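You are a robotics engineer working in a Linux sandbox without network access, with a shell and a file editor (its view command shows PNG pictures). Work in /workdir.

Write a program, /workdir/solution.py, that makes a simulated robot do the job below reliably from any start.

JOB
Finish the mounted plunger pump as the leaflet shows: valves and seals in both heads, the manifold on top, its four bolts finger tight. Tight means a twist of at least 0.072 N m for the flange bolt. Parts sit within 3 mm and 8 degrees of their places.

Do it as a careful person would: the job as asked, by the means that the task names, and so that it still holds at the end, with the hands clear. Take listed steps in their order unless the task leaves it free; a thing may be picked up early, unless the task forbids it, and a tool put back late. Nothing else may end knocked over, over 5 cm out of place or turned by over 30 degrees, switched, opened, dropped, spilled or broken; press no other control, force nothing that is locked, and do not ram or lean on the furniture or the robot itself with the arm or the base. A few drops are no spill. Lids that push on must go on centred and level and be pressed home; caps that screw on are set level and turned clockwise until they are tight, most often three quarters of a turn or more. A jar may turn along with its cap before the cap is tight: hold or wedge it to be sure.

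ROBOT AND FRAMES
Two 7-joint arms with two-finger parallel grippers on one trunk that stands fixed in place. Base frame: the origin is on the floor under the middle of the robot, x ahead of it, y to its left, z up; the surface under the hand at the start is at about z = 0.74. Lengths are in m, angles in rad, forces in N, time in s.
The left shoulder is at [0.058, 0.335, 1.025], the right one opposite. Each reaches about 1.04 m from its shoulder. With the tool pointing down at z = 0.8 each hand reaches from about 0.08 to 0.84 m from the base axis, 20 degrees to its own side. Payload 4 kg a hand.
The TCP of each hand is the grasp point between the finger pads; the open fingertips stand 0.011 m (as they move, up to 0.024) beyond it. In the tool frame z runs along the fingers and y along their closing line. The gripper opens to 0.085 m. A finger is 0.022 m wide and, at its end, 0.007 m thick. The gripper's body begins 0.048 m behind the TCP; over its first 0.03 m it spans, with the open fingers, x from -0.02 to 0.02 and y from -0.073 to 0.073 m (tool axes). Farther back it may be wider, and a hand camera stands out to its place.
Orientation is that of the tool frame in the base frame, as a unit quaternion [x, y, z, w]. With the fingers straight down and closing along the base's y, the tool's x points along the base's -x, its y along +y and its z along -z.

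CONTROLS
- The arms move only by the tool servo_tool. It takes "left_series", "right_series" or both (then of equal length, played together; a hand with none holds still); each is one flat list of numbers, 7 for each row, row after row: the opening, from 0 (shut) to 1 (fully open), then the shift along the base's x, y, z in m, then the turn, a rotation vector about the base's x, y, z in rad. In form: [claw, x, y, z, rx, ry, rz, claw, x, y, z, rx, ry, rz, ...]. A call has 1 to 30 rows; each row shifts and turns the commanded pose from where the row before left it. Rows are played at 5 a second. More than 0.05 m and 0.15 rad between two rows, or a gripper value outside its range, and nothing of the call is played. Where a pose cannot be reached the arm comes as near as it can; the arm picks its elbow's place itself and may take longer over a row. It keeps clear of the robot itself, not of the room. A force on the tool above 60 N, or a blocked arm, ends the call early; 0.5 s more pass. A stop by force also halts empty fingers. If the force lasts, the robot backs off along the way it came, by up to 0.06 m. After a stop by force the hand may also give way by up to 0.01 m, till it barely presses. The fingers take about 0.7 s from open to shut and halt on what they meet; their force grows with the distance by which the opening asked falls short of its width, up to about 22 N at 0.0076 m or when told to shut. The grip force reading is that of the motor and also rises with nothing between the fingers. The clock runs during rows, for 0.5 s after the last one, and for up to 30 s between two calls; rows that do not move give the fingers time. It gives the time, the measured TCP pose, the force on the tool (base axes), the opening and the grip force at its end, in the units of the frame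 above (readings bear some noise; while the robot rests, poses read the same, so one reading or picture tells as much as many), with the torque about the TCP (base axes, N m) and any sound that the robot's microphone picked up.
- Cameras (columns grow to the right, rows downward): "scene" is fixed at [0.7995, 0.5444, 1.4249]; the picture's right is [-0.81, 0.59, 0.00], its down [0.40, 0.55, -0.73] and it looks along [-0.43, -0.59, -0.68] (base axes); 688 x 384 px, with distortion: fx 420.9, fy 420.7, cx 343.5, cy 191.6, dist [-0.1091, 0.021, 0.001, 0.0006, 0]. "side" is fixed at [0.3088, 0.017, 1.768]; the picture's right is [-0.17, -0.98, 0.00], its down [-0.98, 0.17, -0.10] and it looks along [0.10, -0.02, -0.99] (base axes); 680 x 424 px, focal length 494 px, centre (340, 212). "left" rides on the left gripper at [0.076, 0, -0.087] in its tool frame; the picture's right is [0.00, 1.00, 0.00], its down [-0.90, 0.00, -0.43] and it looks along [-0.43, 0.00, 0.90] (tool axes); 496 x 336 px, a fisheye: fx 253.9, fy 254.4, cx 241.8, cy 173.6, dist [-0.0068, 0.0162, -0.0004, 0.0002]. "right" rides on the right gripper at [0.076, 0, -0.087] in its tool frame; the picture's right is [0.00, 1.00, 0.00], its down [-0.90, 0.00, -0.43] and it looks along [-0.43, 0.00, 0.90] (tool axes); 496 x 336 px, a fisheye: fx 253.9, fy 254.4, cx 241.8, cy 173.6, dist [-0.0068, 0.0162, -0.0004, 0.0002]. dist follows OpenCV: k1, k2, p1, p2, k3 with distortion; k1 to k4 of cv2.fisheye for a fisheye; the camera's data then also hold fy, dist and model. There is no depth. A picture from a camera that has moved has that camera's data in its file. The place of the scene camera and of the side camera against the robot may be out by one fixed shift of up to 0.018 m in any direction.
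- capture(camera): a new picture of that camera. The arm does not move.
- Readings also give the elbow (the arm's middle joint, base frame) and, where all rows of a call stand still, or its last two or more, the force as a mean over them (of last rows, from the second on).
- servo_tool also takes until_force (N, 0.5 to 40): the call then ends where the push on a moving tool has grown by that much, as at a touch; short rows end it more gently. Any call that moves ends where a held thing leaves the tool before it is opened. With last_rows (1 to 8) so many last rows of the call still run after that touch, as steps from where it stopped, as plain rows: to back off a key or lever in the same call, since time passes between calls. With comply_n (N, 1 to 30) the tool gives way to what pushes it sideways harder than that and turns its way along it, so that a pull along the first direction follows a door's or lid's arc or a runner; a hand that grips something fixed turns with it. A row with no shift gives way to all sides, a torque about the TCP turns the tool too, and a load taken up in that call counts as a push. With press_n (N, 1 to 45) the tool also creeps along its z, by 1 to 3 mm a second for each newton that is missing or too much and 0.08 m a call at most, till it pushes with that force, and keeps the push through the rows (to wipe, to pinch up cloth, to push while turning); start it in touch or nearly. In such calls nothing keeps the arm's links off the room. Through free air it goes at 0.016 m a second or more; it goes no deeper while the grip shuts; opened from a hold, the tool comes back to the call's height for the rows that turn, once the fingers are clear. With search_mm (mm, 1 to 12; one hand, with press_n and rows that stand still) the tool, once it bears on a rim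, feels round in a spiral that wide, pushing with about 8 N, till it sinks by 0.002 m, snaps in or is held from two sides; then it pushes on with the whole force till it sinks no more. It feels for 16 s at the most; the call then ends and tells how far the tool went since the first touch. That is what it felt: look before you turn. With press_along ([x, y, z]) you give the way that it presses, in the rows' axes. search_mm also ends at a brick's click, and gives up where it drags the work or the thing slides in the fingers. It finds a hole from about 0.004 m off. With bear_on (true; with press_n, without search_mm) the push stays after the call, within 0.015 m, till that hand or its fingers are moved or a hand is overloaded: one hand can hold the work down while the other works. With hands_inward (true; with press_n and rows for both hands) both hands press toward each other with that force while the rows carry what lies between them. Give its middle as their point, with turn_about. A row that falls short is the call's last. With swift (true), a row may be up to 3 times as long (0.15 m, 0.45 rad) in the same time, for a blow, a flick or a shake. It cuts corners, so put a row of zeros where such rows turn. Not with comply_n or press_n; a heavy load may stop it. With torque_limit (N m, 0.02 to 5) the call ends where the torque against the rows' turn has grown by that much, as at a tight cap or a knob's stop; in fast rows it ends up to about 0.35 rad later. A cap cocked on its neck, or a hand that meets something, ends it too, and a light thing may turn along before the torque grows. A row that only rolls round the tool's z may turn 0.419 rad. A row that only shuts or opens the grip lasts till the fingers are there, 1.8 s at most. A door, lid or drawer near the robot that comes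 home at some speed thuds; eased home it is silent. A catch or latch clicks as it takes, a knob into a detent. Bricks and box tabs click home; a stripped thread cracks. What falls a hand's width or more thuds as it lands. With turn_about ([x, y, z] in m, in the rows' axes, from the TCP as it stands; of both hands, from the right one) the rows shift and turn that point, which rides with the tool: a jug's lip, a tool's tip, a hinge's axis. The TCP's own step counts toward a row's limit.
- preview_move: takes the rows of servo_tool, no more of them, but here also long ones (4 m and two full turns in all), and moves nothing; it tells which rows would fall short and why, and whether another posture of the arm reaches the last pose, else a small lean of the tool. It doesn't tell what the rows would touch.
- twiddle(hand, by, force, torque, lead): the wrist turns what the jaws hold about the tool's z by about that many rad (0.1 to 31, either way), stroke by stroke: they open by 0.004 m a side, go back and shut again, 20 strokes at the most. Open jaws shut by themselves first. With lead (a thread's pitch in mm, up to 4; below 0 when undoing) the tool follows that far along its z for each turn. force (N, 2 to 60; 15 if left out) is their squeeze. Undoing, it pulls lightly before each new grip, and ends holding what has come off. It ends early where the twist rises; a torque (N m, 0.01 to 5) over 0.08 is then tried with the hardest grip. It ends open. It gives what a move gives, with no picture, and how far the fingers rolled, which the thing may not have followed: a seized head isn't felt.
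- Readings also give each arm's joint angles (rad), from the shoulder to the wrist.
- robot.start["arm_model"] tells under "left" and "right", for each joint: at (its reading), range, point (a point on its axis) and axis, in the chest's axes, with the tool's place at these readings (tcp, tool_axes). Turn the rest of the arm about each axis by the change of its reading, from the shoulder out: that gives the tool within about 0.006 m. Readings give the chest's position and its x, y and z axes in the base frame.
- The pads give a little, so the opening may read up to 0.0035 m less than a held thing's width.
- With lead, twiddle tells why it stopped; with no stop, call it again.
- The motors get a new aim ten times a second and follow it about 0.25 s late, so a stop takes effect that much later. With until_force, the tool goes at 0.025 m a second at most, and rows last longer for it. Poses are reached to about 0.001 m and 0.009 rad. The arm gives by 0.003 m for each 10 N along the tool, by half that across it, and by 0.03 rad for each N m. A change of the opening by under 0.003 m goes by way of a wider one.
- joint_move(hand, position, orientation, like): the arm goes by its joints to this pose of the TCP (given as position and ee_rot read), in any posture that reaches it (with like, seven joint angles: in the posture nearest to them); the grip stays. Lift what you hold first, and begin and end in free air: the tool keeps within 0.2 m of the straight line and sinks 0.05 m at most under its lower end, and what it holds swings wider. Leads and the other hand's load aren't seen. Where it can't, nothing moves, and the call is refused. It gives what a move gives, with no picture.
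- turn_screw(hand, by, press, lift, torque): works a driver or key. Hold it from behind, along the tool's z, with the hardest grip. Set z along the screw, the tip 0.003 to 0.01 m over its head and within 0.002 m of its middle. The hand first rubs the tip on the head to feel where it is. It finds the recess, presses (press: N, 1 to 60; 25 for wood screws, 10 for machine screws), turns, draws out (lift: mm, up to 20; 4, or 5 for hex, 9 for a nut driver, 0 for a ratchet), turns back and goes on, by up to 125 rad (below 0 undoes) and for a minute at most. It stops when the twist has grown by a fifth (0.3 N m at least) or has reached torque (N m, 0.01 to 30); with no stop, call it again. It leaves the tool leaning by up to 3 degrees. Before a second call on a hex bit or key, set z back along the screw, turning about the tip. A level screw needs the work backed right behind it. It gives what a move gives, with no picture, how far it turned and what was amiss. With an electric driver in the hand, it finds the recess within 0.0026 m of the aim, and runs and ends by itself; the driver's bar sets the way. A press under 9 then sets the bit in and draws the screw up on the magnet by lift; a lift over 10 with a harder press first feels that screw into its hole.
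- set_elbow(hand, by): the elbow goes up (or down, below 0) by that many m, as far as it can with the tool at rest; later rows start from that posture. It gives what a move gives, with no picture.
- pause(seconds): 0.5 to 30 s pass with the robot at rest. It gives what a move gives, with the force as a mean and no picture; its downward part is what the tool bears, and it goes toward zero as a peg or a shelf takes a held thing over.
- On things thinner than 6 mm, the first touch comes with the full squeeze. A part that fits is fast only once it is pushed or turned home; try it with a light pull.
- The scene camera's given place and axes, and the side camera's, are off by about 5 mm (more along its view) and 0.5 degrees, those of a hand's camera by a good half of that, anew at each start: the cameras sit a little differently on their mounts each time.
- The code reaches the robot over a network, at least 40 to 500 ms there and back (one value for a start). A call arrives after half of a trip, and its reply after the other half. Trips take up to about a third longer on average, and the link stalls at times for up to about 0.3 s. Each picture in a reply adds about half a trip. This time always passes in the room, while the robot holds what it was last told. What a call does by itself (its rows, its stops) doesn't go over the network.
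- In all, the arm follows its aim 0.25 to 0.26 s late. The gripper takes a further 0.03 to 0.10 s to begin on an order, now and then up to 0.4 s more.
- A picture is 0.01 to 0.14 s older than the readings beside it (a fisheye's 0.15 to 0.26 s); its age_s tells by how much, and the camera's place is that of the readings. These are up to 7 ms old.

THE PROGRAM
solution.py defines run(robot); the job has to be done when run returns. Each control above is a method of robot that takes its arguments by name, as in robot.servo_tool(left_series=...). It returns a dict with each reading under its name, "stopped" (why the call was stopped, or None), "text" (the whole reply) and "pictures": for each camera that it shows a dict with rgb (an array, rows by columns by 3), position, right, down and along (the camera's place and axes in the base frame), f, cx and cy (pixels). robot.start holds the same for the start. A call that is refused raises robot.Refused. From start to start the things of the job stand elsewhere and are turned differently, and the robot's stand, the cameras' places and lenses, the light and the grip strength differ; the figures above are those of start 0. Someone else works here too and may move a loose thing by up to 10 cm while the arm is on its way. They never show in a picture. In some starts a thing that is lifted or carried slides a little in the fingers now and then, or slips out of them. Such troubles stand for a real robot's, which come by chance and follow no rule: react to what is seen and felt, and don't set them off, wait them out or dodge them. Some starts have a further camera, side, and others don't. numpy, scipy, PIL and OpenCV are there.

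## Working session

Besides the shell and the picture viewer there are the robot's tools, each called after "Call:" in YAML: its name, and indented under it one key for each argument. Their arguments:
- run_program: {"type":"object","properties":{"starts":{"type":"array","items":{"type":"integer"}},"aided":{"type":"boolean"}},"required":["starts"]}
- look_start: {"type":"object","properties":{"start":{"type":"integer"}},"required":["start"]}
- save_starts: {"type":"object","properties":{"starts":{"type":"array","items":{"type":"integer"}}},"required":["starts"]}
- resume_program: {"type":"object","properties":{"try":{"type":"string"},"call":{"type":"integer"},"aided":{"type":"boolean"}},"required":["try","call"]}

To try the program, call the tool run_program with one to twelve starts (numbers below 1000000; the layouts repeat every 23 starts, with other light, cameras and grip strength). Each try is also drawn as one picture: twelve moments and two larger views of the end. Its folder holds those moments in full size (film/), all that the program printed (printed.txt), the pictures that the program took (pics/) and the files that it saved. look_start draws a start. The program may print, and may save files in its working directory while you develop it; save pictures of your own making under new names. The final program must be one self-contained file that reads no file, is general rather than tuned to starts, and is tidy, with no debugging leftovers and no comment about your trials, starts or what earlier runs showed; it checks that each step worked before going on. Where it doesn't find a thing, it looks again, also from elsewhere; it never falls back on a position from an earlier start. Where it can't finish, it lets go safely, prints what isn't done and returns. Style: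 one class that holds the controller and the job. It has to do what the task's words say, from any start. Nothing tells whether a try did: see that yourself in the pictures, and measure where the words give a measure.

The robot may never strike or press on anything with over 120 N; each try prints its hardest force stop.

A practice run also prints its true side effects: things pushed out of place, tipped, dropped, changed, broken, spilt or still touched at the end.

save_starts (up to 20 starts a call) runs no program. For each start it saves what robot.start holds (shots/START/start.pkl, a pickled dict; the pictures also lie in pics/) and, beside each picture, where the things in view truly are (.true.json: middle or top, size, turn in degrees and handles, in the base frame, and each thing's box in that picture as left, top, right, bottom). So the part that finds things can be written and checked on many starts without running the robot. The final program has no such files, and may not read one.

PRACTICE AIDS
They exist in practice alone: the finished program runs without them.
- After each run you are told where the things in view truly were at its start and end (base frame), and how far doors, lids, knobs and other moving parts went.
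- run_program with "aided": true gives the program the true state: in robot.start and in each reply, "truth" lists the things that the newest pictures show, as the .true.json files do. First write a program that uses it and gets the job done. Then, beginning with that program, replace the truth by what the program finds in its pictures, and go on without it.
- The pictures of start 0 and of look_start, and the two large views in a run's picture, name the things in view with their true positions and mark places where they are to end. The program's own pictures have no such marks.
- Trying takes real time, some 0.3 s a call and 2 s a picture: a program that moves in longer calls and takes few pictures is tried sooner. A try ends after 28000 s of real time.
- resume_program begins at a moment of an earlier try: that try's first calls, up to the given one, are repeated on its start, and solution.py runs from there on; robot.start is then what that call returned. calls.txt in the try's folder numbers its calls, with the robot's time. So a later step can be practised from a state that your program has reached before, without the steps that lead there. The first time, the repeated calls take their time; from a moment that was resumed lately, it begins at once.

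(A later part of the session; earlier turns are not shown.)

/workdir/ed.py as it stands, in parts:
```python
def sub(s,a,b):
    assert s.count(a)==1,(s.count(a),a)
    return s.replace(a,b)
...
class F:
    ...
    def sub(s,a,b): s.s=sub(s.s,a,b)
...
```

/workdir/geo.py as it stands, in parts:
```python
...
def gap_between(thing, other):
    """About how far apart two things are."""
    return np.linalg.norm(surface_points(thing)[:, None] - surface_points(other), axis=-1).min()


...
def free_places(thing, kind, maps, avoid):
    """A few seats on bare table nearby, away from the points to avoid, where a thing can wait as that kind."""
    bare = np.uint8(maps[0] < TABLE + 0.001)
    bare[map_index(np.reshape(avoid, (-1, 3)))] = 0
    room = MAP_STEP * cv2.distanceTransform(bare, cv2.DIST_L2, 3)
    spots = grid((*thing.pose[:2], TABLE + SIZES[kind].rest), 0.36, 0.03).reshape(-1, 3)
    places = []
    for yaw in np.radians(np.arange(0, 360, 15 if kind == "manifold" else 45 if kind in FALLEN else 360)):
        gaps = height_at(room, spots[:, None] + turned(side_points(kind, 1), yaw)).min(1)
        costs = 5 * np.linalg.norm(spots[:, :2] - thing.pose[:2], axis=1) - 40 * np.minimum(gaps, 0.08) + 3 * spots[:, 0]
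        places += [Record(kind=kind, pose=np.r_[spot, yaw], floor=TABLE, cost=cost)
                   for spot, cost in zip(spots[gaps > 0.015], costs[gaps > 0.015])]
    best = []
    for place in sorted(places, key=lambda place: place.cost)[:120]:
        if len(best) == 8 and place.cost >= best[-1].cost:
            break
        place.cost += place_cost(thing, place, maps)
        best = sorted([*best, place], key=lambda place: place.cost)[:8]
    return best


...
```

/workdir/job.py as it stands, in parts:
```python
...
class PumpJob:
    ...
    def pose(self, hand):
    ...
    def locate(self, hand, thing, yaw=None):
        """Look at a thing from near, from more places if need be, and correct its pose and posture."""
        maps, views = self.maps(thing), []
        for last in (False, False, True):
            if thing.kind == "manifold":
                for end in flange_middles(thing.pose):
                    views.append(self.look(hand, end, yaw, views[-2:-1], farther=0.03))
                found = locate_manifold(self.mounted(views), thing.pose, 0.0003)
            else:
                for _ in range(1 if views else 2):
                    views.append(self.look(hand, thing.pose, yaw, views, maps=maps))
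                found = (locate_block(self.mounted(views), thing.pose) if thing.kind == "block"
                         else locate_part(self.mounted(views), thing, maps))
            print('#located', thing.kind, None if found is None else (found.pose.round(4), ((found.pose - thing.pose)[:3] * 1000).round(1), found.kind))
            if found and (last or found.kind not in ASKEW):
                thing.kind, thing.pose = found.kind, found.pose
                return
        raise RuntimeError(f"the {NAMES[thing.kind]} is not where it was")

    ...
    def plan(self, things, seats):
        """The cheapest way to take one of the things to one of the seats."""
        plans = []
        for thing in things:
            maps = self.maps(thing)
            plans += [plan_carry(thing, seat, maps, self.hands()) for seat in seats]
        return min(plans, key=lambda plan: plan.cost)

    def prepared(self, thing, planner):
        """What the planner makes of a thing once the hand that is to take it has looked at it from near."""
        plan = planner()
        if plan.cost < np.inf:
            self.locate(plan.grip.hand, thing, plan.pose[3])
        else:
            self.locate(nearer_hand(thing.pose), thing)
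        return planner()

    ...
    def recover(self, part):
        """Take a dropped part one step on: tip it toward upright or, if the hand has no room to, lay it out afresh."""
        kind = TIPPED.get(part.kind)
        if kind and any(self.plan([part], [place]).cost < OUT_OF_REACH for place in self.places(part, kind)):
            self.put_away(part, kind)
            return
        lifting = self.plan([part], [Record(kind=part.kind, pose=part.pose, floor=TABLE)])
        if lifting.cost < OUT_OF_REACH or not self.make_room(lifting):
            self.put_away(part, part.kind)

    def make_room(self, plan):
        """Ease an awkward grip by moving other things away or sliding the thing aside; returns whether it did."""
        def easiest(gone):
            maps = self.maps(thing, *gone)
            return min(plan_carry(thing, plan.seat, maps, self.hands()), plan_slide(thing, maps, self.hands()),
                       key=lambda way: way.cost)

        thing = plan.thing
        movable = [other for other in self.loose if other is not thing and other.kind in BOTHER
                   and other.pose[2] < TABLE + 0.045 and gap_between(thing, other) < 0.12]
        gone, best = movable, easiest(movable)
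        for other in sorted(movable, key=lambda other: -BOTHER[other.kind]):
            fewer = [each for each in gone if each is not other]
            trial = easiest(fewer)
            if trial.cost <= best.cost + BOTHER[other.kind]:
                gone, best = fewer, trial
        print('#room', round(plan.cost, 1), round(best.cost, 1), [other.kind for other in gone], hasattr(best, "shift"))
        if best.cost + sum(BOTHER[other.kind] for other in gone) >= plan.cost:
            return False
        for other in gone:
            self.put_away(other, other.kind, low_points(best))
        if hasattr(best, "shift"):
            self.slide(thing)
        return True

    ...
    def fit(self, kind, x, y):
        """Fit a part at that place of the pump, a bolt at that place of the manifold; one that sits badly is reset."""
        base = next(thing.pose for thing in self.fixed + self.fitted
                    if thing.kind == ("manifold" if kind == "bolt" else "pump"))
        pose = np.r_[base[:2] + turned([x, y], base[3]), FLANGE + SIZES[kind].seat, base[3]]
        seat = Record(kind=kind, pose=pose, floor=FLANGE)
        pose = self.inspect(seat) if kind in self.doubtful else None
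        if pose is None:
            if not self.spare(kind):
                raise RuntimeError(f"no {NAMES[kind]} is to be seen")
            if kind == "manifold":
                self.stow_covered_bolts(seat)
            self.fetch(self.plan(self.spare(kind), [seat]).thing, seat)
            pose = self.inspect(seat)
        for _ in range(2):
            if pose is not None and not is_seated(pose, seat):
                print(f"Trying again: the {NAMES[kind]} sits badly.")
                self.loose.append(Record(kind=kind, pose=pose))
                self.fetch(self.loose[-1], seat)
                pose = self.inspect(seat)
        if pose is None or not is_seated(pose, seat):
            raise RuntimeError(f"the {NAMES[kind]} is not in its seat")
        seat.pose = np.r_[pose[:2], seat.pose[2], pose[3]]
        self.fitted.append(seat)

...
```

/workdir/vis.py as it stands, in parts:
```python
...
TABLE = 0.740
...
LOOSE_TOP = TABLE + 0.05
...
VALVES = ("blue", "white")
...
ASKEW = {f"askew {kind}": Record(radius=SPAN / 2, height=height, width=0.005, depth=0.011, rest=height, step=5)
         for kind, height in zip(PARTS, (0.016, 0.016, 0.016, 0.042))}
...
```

```bash
cd /workdir && cat vis.py
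```

```text
from functools import lru_cache, partial
from itertools import product
from types import SimpleNamespace as Record

import cv2
import numpy as np
from scipy.ndimage import map_coordinates
from scipy.optimize import least_squares
from scipy.spatial.transform import Rotation

TABLE = 0.740
FLANGE = TABLE + 0.081
HEAD_OFFSET = 0.121
HOLE_OFFSET = 0.0271
HOSE_END = (-0.096, -0.083)
KNOB = -0.176
KERB = TABLE + 0.006
LOOSE_TOP = TABLE + 0.05
BLOCK_TOP = TABLE + 0.028
BLOCK_HOLES = [(x, y) for x in (0.024, -0.024) for y in (0.024, -0.024)]

# Sizes of the things to fit. width: between the jaws; depth: of the fingertips below the top; rest: height of the top
# over the table; seat and rim: heights of the top, and of the rim that it enters, over the head flanges;
# step: between the yaws at which it can be gripped.
PARTS = {
    "blue": Record(radius=0.0074, height=0.020, width=0.0148, depth=0.010, rest=0.020, seat=-0.008, rim=0.0, step=5),
    "white": Record(radius=0.0084, height=0.019, width=0.0168, depth=0.0095, rest=0.019, seat=0.011, rim=0.0, step=5),
    "seal": Record(radius=0.0124, height=0.005, width=0.025, depth=0.0055, rest=0.016, seat=0.005, rim=0.011, step=5),
    "bolt": Record(radius=0.0072, height=0.042, width=0.0133, depth=0.011, rest=0.042, seat=0.041, rim=0.024, step=5),
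}
MANIFOLD = Record(height=0.024, width=0.015, depth=0.014, rest=0.024, seat=0.024, rim=0.011, step=360, balance=-0.038)
# Parts that lie on their side. Their pose is over a point NECK from their top end, with x toward their foot.
# pieces: colour, length and radius of each; rise: the angle that stands them up.
FALLEN = {
    "fallen blue": Record(width=0.0148, height=0.0148, rest=0.0148, step=360, rise=np.pi / 2,
                          pieces=[("blue", 0.012, 0.0074), ("brass", 0.008, 0.0074)]),
    "fallen white": Record(width=0.0168, height=0.0168, rest=0.0168, step=360, rise=np.pi / 2,
                           pieces=[("white", 0.012, 0.0084), ("brass", 0.007, 0.0084)]),
    "fallen bolt": Record(width=0.014, height=0.013, rest=0.013, step=360, rise=np.radians(85),
                          pieces=[("bolt", 0.010, 0.0072), ("bolt", 0.032, 0.004)]),
}
NECK = 0.010
VALVES = ("blue", "white")
INVERTED = {f"inverted {kind}": PARTS[kind] for kind in VALVES}
# Parts that lean at some unknown angle; the jaws may meet them at any width up to SPAN.
SPAN = 0.025
ASKEW = {f"askew {kind}": Record(radius=SPAN / 2, height=height, width=0.005, depth=0.011, rest=height, step=5)
         for kind, height in zip(PARTS, (0.016, 0.016, 0.016, 0.042))}
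SIZES = {**PARTS, **FALLEN, **INVERTED, **ASKEW, "manifold": MANIFOLD}
# What a quarter turn toward upright makes of a part.
TIPPED = {**{f"inverted {kind}": f"fallen {kind}" for kind in VALVES},
          **{f"fallen {kind}": kind for kind in (*VALVES, "bolt")}}
PITCH = 0.00125
THREAD = 0.008
TWIST = 0.15

SIDE = {"left": 1, "right": -1}
SHOULDER = {hand: np.array([0.06, 0.33 * side, 1.025]) for hand, side in SIDE.items()}
TIP = 0.024
CAMERA = np.array([0.076, 0.0, -0.087 - TIP])
STROKE = 0.085


def upright(kind):
    return kind.split()[-1]


def turned(points, yaw):
    """Points (or directions) turned about the vertical; only x and y change."""
    points = np.array(points, float)
    c, s = np.cos(yaw), np.sin(yaw)
    points[..., :2] = points[..., :2] @ np.array([[c, s], [-s, c]])
    return points


def wrapped(angle, period=2 * np.pi):
    return (angle + period / 2) % period - period / 2


def ramp(values, low, high):
    return np.clip((values - low) / (high - low), 0, 1)


def make_view(picture, hand, opening):
    u, _, vt = np.linalg.svd(np.array([picture[k] for k in ("right", "down", "along")]).T)
    rgb = picture["rgb"].astype(np.float32)
    rows, cols = np.indices(rgb.shape[:2])
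    aside = np.abs(cols - picture["cx"])
    clear = (rows < 190) | (aside > 110 + 1.3 * (rows - 190)) | ((rows < 275) & (aside < 850 * opening - 3))
    clear &= np.hypot(rows - picture["cy"], cols - picture["cx"]) < 270
    red, green, blue = np.moveaxis(rgb + 4, -1, 0)
    wooden = clear & (red > 1.15 * green) & (red < 1.8 * green) & (green > 1.2 * blue) & (green > 40)
    wood = np.median(rgb[wooden], 0) if wooden.sum() > 500 else (150, 110, 75)
    return Record(
        hand=hand, rgb=picture["rgb"], wood=np.float32(wood), clear=clear,
        eye=np.array(picture["position"], float), axes=u @ vt, focal=np.array([picture["f"], picture["fy"]]),
        centre=np.array([picture["cx"], picture["cy"]]), dist=np.array(picture["dist"], float))


def softened(view):
    """The picture with its grain evened out, for finding edges."""
    return cv2.GaussianBlur(16 * np.sqrt(np.float32(view.rgb) + 4), (0, 0), 0.7)


def remounted(view, mount):
    """The view with its camera shifted and turned, in its own axes, by the six numbers of mount."""
    moved = Record(**vars(view))
    moved.eye = view.eye + view.axes @ mount[:3]
    moved.axes = view.axes @ Rotation.from_rotvec(mount[3:]).as_matrix()
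    return moved


def project(view, points):
    local = (points - view.eye) @ view.axes
    radius = np.hypot(local[..., 0], local[..., 1]) + 1e-12
    angle = np.arctan2(radius, local[..., 2])
    bent = angle * np.polyval([*view.dist[::-1], 1.0], angle * angle)
    return local[..., :2] * (bent / radius)[..., None] * view.focal + view.centre


def grid(centre, half, step):
    """Points of a level plane through centre: rows run along x, columns along y."""
    half = np.broadcast_to(half, 2)
    x, y = (centre[i] + step * np.arange(-round(half[i] / step), round(half[i] / step) + 1) for i in (0, 1))
    return np.stack(np.broadcast_arrays(x[:, None], y[None], centre[2]), -1)


def plane_pixels(view, plane):
    """Pixels of a grid's points, interpolated between every fourth of them."""
    rows, cols = plane.shape[:2]
    corner, step = plane[0, 0], plane[1, 0, 0] - plane[0, 0, 0]
    x, y = (corner[i] + step * (4 * np.arange(-1, n // 4 + 2) + 1.5) for i, n in enumerate((rows, cols)))
    coarse = project(view, np.stack(np.broadcast_arrays(x[:, None], y[None], corner[2]), -1))
    return cv2.resize(coarse.astype(np.float32), None, fx=4, fy=4)[4:rows + 4, 4:cols + 4]


def sample(image, pixels):
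    return cv2.remap(image, pixels.astype(np.float32), None, cv2.INTER_CUBIC)


def tones(view, pixels):
    """The colours at these pixels against that of the wood (logarithms of red, green and blue)."""
    return sample(np.log((np.float32(view.rgb) + 4) / (view.wood + 4)), pixels)


def is_clear(view, pixels):
    """Which pixels lie in the picture and off the fingers."""
    return sample(np.float32(view.clear), pixels) > 0.9


def sight(view, plane, pixels):
    """How well the view shows each point of a plane: 0 where it does not, more when near and from above."""
    height = view.eye[2] - plane[0, 0, 2]
    squared = (plane[:, :1, 0] - view.eye[0]) ** 2 + (plane[:1, :, 1] - view.eye[1]) ** 2 + height ** 2
    squared = squared.astype(np.float32)
    return is_clear(view, pixels) * (float(height) ** 2 / squared) ** 2 / np.sqrt(squared)


def edge_field(view, plane):
    """Edge directions on a plane as complex numbers of doubled angle, and how well the view shows each point."""
    pixels = plane_pixels(view, plane)
    image = sample(softened(view), pixels)
    scale = view.focal[0] * (plane[1, 0, 0] - plane[0, 0, 0]) / (view.eye[2] - plane[0, 0, 2])
    dx = cv2.Sobel(image, cv2.CV_32F, 0, 1, scale=1 / 8)
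    dy = cv2.Sobel(image, cv2.CV_32F, 1, 0, scale=1 / 8)
    xx, yy, xy = (cv2.transform(a * b, np.ones((1, 3))) for a, b in ((dx, dx), (dy, dy), (dx, dy)))
    return (xx - yy + 2j * xy) / (xx + yy + float(6 * scale) ** 2), sight(view, plane, pixels)


def match(field, outline, step):
    """How well the edges around each point of the field follow the outline: 1 at best, 0 by chance."""
    reach = int(np.abs(outline[:, :2]).max() / step) + 2
    kernel = np.zeros((2 * reach + 1, 2 * reach + 1), np.complex64)
    index = np.rint(outline[:, :2] / step).astype(int) + reach
    np.add.at(kernel, (index[:, 0], index[:, 1]), (outline[:, 2] + 1j * outline[:, 3]) ** 2 / len(outline))
    return sum(cv2.filter2D(np.ascontiguousarray(part(field)), -1, np.ascontiguousarray(part(kernel)),
                            borderType=cv2.BORDER_CONSTANT) for part in (np.real, np.imag))


def arc(radius, count, centre=(0, 0), start=0.0, end=2 * np.pi):
    """Outline of an arc. An outline has a row x, y, normal x, normal y for each point."""
    angle = start + (np.arange(count) + 0.5) / count * (end - start)
    normal = np.c_[np.cos(angle), np.sin(angle)]
    return np.c_[np.array(centre) + radius * normal, normal]


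def oval_flange(waist, end, hole):
    """Outline of a two-bolt flange whose holes lie along x."""
    slant = np.arccos((waist - end) / HOLE_OFFSET)
    normal = np.array([np.cos(slant), np.sin(slant)])
    side = np.linspace(waist * normal, end * normal + (HOLE_OFFSET, 0), 14)
    quarter = np.vstack([arc(hole, 10, (HOLE_OFFSET, 0), 0, np.pi), arc(end, 7, (HOLE_OFFSET, 0), 0, slant),
                         arc(waist, 3, (0, 0), slant, np.pi / 2), np.c_[side, np.tile(normal, (14, 1))]])
    return np.vstack([quarter * (a, b, a, b) for a in (1, -1) for b in (1, -1)])


def both_ends(outline):
    return np.vstack([outline + (0, side * HEAD_OFFSET, 0, 0) for side in (1, -1)])


def flange_middles(pose):
    """The middles of the two flanges of the pump or the manifold at that pose."""
    return pose[:3] + turned([(0, -HEAD_OFFSET, 0), (0, HEAD_OFFSET, 0)], pose[3])


def polygon(corners, apothem):
    """Outline of a regular polygon with one flat facing x."""
    along = np.linspace(-0.8, 0.8, 48 // corners) * apothem * np.tan(np.pi / corners)
    flat = np.c_[np.full_like(along, apothem), along, np.ones_like(along), np.zeros_like(along)]
    return np.vstack([spun(flat, 2 * np.pi * k / corners) for k in range(corners)])


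def spun(outline, yaw):
    return np.c_[turned(outline[:, :2], yaw), turned(outline[:, 2:], yaw)]


MANIFOLD_OUTLINE = oval_flange(0.0174, 0.0092, 0.00435)
HEAD_OUTLINE = np.vstack([MANIFOLD_OUTLINE, arc(0.0088, 40)])
BLOCK_OUTLINE = np.vstack([polygon(4, 0.045), *(arc(0.0046, 12, hole) for hole in BLOCK_HOLES)])


def mean_edge_field(views, plane):
    fields, weights = zip(*(edge_field(view, plane) for view in views))
    return sum(f * w for f, w in zip(fields, weights)) / (sum(weights) + 0.7)


def placed(outline, pose):
    """Points and normals of an outline laid level at pose (x, y, z, yaw)."""
    flat = np.zeros((len(outline), 1))
    return turned(np.c_[outline[:, :2], flat], pose[3]) + pose[:3], turned(np.c_[outline[:, 2:], flat], pose[3])


def find_flange_pair(views, outline, centre, half):
    """Best pose of two flanges a head's distance apart on the plane through centre, and its score."""
    step = 0.0015
    plane = grid(centre, half, step)
    field = mean_edge_field(views, plane)
    rim = int(HEAD_OFFSET / step) + 1
    rows, cols = field.shape
    best = (None, -1.0)
    for coarse in np.radians(np.arange(-90, 90, 5)):
        single = match(field, spun(outline, coarse), step)
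        single = np.pad(cv2.dilate(single, np.ones((3, 3))), rim)
        for yaw in coarse + np.radians(np.arange(-3, 3.1, 1)):
            shift = np.rint(turned([0, HEAD_OFFSET / step], yaw)).astype(int)
            a, b = (single[i:i + rows, j:j + cols] for i, j in (rim + shift, rim - shift))
            _, score, _, (col, row) = cv2.minMaxLoc(a + b + np.minimum(a, b))
            if score / 3 > best[1]:
                best = (np.r_[plane[row, col], yaw], score / 3)
    return best


def find_edges(view, points, normals, reach):
    """The colour edge nearest to each point along its normal: its pixel, the normal in the picture, its weight."""
    pixels = project(view, points)
    tangent = project(view, points + 1e-4 * turned(normals, np.pi / 2)) - pixels
    across = np.c_[tangent[:, 1], -tangent[:, 0]] / np.linalg.norm(tangent, axis=1)[:, None]
    steps = np.arange(-reach - 1, reach + 1.01, 0.25)
    lines = pixels[:, None] + steps[:, None] * across[:, None]
    colours = np.stack([map_coordinates(channel, [lines[..., 1], lines[..., 0]], order=1)
                        for channel in cv2.split(softened(view))], -1)
    slope = np.linalg.norm(colours[:, 4:] - colours[:, :-4], axis=-1)
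    before, here, after = slope[:, :-2], slope[:, 1:-1], slope[:, 2:]
    steps = steps[3:-3]
    merit = ((here >= after) & (here > before)) * np.sqrt(here) * np.exp(-0.5 * (steps / reach) ** 2)
    pick = np.arange(len(points)), merit.argmax(1)
    a, b, c = before[pick], here[pick], after[pick]
    offset = steps[pick[1]] + 0.25 * np.clip(0.5 * (a - c) / (a - 2 * b + c - 1e-9), -1, 1)
    visible = is_clear(view, pixels[None])[0]
    return pixels + offset[:, None] * across, across, visible * (merit.max(1) > 0) * b / (b + 8)


def fit_edges(scene, guess, spread, reaches):
    """Adjust the numbers of guess till the outlines follow the edges in the pictures.

    scene(numbers) gives (view, points, normals) for each picture; spread tells how far each number may be off.
    Returns the numbers and, for each picture, which outline points have found their edge.
    """
    guess, spread = np.array(guess, float), np.array(spread, float)
    change = np.zeros(len(guess))

    def misses(trial, edges):
        return [((project(view, points) - pixels) * across).sum(1)
                for (view, points, _), (pixels, across, _) in zip(scene(guess + trial * spread), edges)]

    def residuals(trial, edges):
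        return np.concatenate([miss * edge[2] for miss, edge in zip(misses(trial, edges), edges)])

    for reach in reaches:
        edges = [find_edges(*item, reach) for item in scene(guess + change * spread)]
        for _ in range(3):
            miss = residuals(change, edges)
            jacobian = np.stack([(residuals(change + 1e-3 * unit, edges) - miss) / 1e-3
                                 for unit in np.eye(len(guess))], 1)
            weighted = jacobian.T / (1 + (5 * miss / reach) ** 2)
            change -= np.linalg.solve(weighted @ jacobian + np.eye(len(guess)), weighted @ miss + change)
    found = [(np.abs(miss) < 0.8) & (edge[2] > 0.25) for miss, edge in zip(misses(change, edges), edges)]
    return guess + change * spread, found


def calibrate(views, pump):
    """Fit the pump's pose and both cameras' mounts: first to the middles of the two heads, then to their edges.

    Returns the pose, the mounts, and for each view the share of the better seen head's edges that fit.
    """
    def heads(numbers):
        return flange_middles(np.r_[numbers[:2], FLANGE, numbers[2]])

    def mounts(numbers):
        return {"left": numbers[3:9], "right": numbers[9:]}

    def misses(numbers):
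        return np.concatenate([(numbers - guess) / spread, *(
            project(remounted(view, mounts(numbers)[view.hand]), heads(numbers)[end]) - pixel
            for view, end, pixel in middles)])

    def scene(numbers):
        points, normals = placed(both_ends(HEAD_OUTLINE), np.r_[numbers[:2], FLANGE, numbers[2]])
        return [(remounted(view, mounts(numbers)[view.hand]), points, normals) for view in views]

    guess = np.r_[pump[[0, 1, 3]], np.zeros(12)]
    spread = np.array([0.01, 0.01, 0.03] + 2 * [0.003, 0.003, 0.005, 0.005, 0.005, 0.005])
    middles = []
    for view, (end, head) in product(views, enumerate(heads(guess))):
        seen, score = find_outline([view], HEAD_OUTLINE, head, 0.05, [pump[3]], 0.001)
        if score > 0.3:
            middles.append((view, end, project(view, seen[:3])))
    rough = least_squares(misses, guess, x_scale=spread, loss="cauchy", f_scale=3).x
    numbers, found = fit_edges(scene, rough, spread, (4, 3, 2, 1.5))
    return np.r_[numbers[:2], FLANGE, numbers[2]], mounts(numbers), np.reshape(found, (len(views), 2, -1)).mean(2).max(1)


def mean_tone(views, plane):
    """The tones of a plane's points, as means over the views."""
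    total, weights = 0.0, 1e-3
    for view in views:
        pixels = plane_pixels(view, plane)
        weight = sight(view, plane, pixels)[..., None]
        total, weights = total + weight * tones(view, pixels), weights + weight
    return total / weights


def find_outline(views, outline, centre, half, yaws, step=0.0015):
    """Best pose of an outline on the plane through centre, and its score."""
    plane = grid(centre, half, step)
    field = mean_edge_field(views, plane)
    peaks = [cv2.minMaxLoc(match(field, spun(outline, yaw), step)) for yaw in yaws]
    best = np.argmax([peak[1] for peak in peaks])
    col, row = peaks[best][3]
    return np.r_[plane[row, col], yaws[best]], peaks[best][1]


def find_leaflet(views, centre, half):
    """Pose of the leaflet's front edge, where paper begins behind wood, and its score."""
    step = 0.004
    plane = grid(centre, half, step)
    tone = mean_tone(views, plane)
    paper = np.minimum(ramp(tone[..., 2], 0.3, 0.6), ramp(tone[..., 2] - tone[..., 0], 0.15, 0.3))
    best = (None, -1.0)
    for yaw in np.radians(np.arange(-60, 61, 1.5)):
        x, y, _ = np.moveaxis(turned(grid((0, 0, 0), 0.27, step), -yaw), -1, 0)
        inside = np.abs(y) < 0.21
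        behind, before = inside & (x > 0) & (x < 0.016), inside & (x < 0) & (x > -0.016)
        beside = ~inside & (np.abs(y) < 0.26) & (x > 0) & (x < 0.016)
        kernel = behind / behind.sum() - before / before.sum() - 0.5 * beside / beside.sum()
        scores = cv2.filter2D(paper, -1, kernel, borderType=cv2.BORDER_CONSTANT) * (plane[..., 0] > centre[0])
        _, score, _, (col, row) = cv2.minMaxLoc(scores)
        if score > best[1]:
            best = (np.r_[plane[row, col], yaw], score)
    return best
```

```bash
cd /workdir && sed -n 360,372p job.py; ls runs | tail -25; cat fake.py | head -80
```

```text
        if arrived:
            self.set_opening(0.0)
        print('#at pick', ((self.pose(grip.hand) - plan.pose) * 1000).round(1), self.width())
        if not (arrived and self.holds(thing.kind, grip.width)):
            self.set_opening(grip.opening)
            if sideways:
                self.feel(np.r_[plan.entry[:2], self.pose(grip.hand)[2:]], 15)
            raise RuntimeError(f"the {NAMES[thing.kind]} is not between the fingers")
        pose = self.pose(grip.hand)
        grip.offset, _, height = turned(pose[:3] - thing.pose[:3], -pose[3])
        grip.depth = -height
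        self.loose = [other for other in self.loose if other is not thing]
        self.held = plan
021_start351
021_start352
021_start353
021_start354
021_start355
021_start356
021_start362
022_start380
022_start381
022_start382
022_start383
022_start384
022_start386
022_start387
022_start388
022_start389
022_start390
023_start391
023_start393
023_start394
023_start395
023_start396
023_start397
023_start399
023_start401
# kinematic stand-in to exercise the planner offline: perception comes from the truth
import sys,time,numpy as np,pickle
import core
from core import *
from lay import truth,PUMP
def world(s):
    T=[Record(kind='pump',pose=np.r_[PUMP[s],FLANGE,0])]
    for t in truth(s):
        n=t['name'];c=np.array(t['centre'][:2]);a=np.radians(t['yaw']);u=np.array([np.cos(a),np.sin(a)]);top=t['foot_top_z'][1]
        k=[k for k in('blue','white','seal','block','bolt','dish','manifold','leaflet') if k in n][0]
        p={'manifold':np.r_[c-.0155*u,.764,a+np.pi/2],'leaflet':np.r_[c-turned([.0965,0],a+np.pi/2),TABLE,a+np.pi/2],'bolt':np.r_[c,top,a+np.pi/6]}.get(k,np.r_[c,top,a])
        T.append(Record(kind=k,pose=p))
    return T
class Robot:
    Refused=ValueError
    def __init__(s,n):
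        s.start={k:v for k,v in pickle.load(open(f'shots/{n%23}/start.pkl','rb')).items() if k!='pictures'};s.st=dict(s.start);s.t=0;s.held=0.015;s.pics=0;s.tw=0
    def joint_move(s,hand,position,orientation,like):
        s.st[hand+'_position']=np.array(position);s.st[hand+'_ee_rot']=np.array(orientation);return dict(s.st,stopped=None)
    def servo_tool(s,**k):
        if 'torque_limit' in k:
            s.tw+=1
            if s.tw%4 in(3,0):
                for h in SIDE:
                    if h+'_series' in k: s.st[h+'_grip_width']=.0133
                return dict(s.st,stopped='torque')
        for h in SIDE:
            if h+'_series' in k:
                R=np.reshape(k[h+'_series'],(-1,7));assert len(R)<=30
                for r in R:
                    assert np.linalg.norm(r[1:4])<=.05 and np.linalg.norm(r[4:])<=(.15 if r[1:4].any() else .419),r
                    s.st[h+'_position']=np.add(s.st[h+'_position'],r[1:4]);s.st[h+'_ee_rot']=(Rotation.from_rotvec(r[4:])*Rotation.from_quat(s.st[h+'_ee_rot'])).as_quat()
                s.st[h+'_grip_width']=r[0]*.085 or s.held
        s.t+=.2*len(R)+.8;return dict(s.st,stopped=None)
    def capture(s,camera):
        s.pics+=1;s.t+=.4;A=Rotation.from_quat(s.st[camera+'_ee_rot']).as_matrix()
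        return dict(pictures={camera:Record(eye=s.st[camera+'_position']+A@[.076,0,-.087],hand=camera)})
def play(n,T,log=False):
    R=Robot(n);J=PumpJob(R);out=[]
    core.print=lambda *a:out.append(' '.join(map(str,a)))
    core.make_view=lambda p,*a:p;J.mounted=lambda v:v
    def fp(v): J.pump=T[0];J.fixed+=[t for t in T if t.kind in('pump','leaflet')]+[Record(kind="edges", pose=J.on_pump(0, 0, KERB - FLANGE))];return True
    def rt(v):
        if not J.loose and not J.fitted: J.loose=[t for t in T if t.kind not in('pump','leaflet')]
        return True
    J.find_pump=fp;J.read_table=rt;core.calibrate=lambda v,p:(p,J.mounts,np.ones(len(v)));core.ATTEMPTS=1
    core.locate_part=lambda v,p,*a:p;core.locate_manifold=lambda v,g,*a:Record(kind='manifold',pose=g);core.locate_block=lambda v,g:Record(kind='block',pose=g);core.is_still_there=lambda *a:True;core.share_like=lambda *a:1
    pk,tc,sw=J.pick,J.touch,J.put_away
    def pick(p): R.held=p.grip.width if p.cost<np.inf else 0;return pk(p)
    def touch(*a,**k): h=R.held;R.held=0;tc(*a,**k);R.held=h;return 0
    def stow(b,k,*a): out.append('#away:'+k.replace(' ','_'));sw(b,k,*a);out.append(f'#put {b.pose.round(3)}')
    J.pick=pick;J.touch=touch;J.put_away=stow;t=time.time()
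    J.run()
    if log: print('\n'.join(o for o in out if o.startswith(('#plan','#put','#room','#slid'))))
    print(n,round(R.t),R.pics,round(time.time()-t),[o for o in out if o.startswith(('Tro','Try','The h'))][:2],' '.join(o.split()[1][:2]+o.split()[2] if o[1]=='p' else o if o[1]=='r' else o.split()[0] for o in out if o.startswith(('#away','#slid','#room')) or o.startswith('#plan') and float(o.split()[2])>2.5),[o.split()[-2] for o in out if o.startswith('#strokes')],flush=True)
if __name__=='__main__':
  for n in map(int,sys.argv[1:]): play(n,world(n),len(sys.argv)==2)
```

```bash
cd /workdir && mkdir -p v4 && cp vis.py parts.py geo.py job.py v4/ && python3 - <<'E'
from ed import F
with F('job.py') as f:
    f.sub('''        maps, views = self.maps(thing), []
        for last in''','''        if thing.kind in ASKEW and thing.pose[2] > LOOSE_TOP:
            return
        maps, views = self.maps(thing), []
        for last in''')
    f.sub('''self.loose.append(Record(kind=kind, pose=pose))''','''self.loose.append(Record(kind=f"askew {kind}" if kind in VALVES else kind, pose=pose))''')
    f.sub('''    def prepared(self''','''    def lifting(self, thing):
        """The cheapest way to just lift a thing off the table."""
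        return self.plan([thing], [Record(kind=thing.kind, pose=thing.pose, floor=TABLE)])

    def prepared(self''')
    f.sub('''        lifting = self.plan([part], [Record(kind=part.kind, pose=part.pose, floor=TABLE)])
''','''        lifting = self.lifting(part)
''')
    f.sub('''                   and other.pose[2] < TABLE + 0.045 and gap_between(thing, other) < 0.12]''',
'''                   and other.pose[2] < TABLE + 0.045 and gap_between(thing, other) < 0.12
                   and self.lifting(other).cost < np.inf]''')
with F('geo.py') as f:
    f.sub('''        costs = 5 * np.linalg.norm(spots[:, :2] - thing.pose[:2], axis=1) - 40 * np.minimum(gaps, 0.08) + 3 * spots[:, 0]
''','''        costs = (5 * np.linalg.norm(spots[:, :2] - thing.pose[:2], axis=1) - 40 * np.minimum(gaps, 0.08)
                 + 3 * np.abs(spots[:, 0] - 0.45))
''')
E
sh mk.sh; (python3 fake.py 0 1 2 3 4 5 6 7 8 9 10 11 > f0.txt 2>&1 &  python3 fake.py 12 13 14 15 16 17 18 19 20 21 22 > f1.txt 2>&1; wait); cat f0.txt f1.txt
```

```text
Still running in the background as job /tmp/bash_jobs.1000/980e2aca9a00 (pid 9089).
```

```bash
cd /workdir && cat f0.txt f1.txt
```

```text
0 520 61 35 []  ['3.14', '3.14', '3.14', '3.14']
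1 593 69 133 [] #room inf 8.0 ['manifold'] True #away:manifold ma3.62 wh7.97 #slid se2.69 #room 5.5 5.5 [] False bo5.52 ['3.14', '3.14', '3.14', '3.14']
2 568 66 54 [] bl6.11 se2.7 #away:bolt bo2.67 ['3.14', '3.14', '3.14', '3.14']
3 497 61 54 [] bo4.43 ['3.14', '3.14', '3.14', '3.14']
4 494 61 53 [] bo4.17 ['3.14', '3.14', '3.14', '3.14']
5 520 61 29 []  ['3.14', '3.14', '3.14', '3.14']
6 532 61 46 [] bo2.97 bo4.14 ['3.14', '3.14', '3.14', '3.14']
7 554 61 39 []  ['2.09', '3.14', '2.09', '3.14']
8 565 66 52 [] #away:bolt bo4.51 bo3.34 ['3.14', '3.14', '3.14', '3.14']
9 507 61 50 []  ['3.14', '3.14', '3.14', '3.14']
10 511 61 50 []  ['3.14', '3.14', '3.14', '3.14']
11 527 66 84 [] #room inf 1.9 [] True #slid ['3.14', '3.14', '3.14', '3.14']
12 571 66 41 [] #away:bolt ['3.14', '3.14', '3.14', '3.14']
13 522 61 47 [] bo3.11 ['3.14', '3.14', '2.09', '3.14']
14 566 66 55 [] #room inf 2.2 [] True #slid ['3.14', '3.14', '3.14', '3.14']
15 523 61 53 [] wh2.85 bo3.76 ['3.14', '3.14', '3.14', '3.14']
16 510 61 58 [] bo3.92 ['3.14', '3.14', '3.14', '3.14']
17 550 66 59 [] #room inf 2.0 [] True #slid #room 11.1 11.1 [] False bo11.11 ['3.14', '3.14', '3.14', '3.14']
18 561 66 44 [] se2.7 #away:bolt ['3.14', '3.14', '3.14', '3.14']
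19 568 66 49 [] #away:bolt bo3.03 ['3.14', '3.14', '3.14', '3.14']
20 508 61 28 []  ['3.14', '3.14', '3.14', '3.14']
21 537 66 47 [] #away:bolt ['3.14', '3.14', '3.14', '3.14']
22 515 61 46 [] bo3.29 ['3.14', '3.14', '3.14', '3.14']
```

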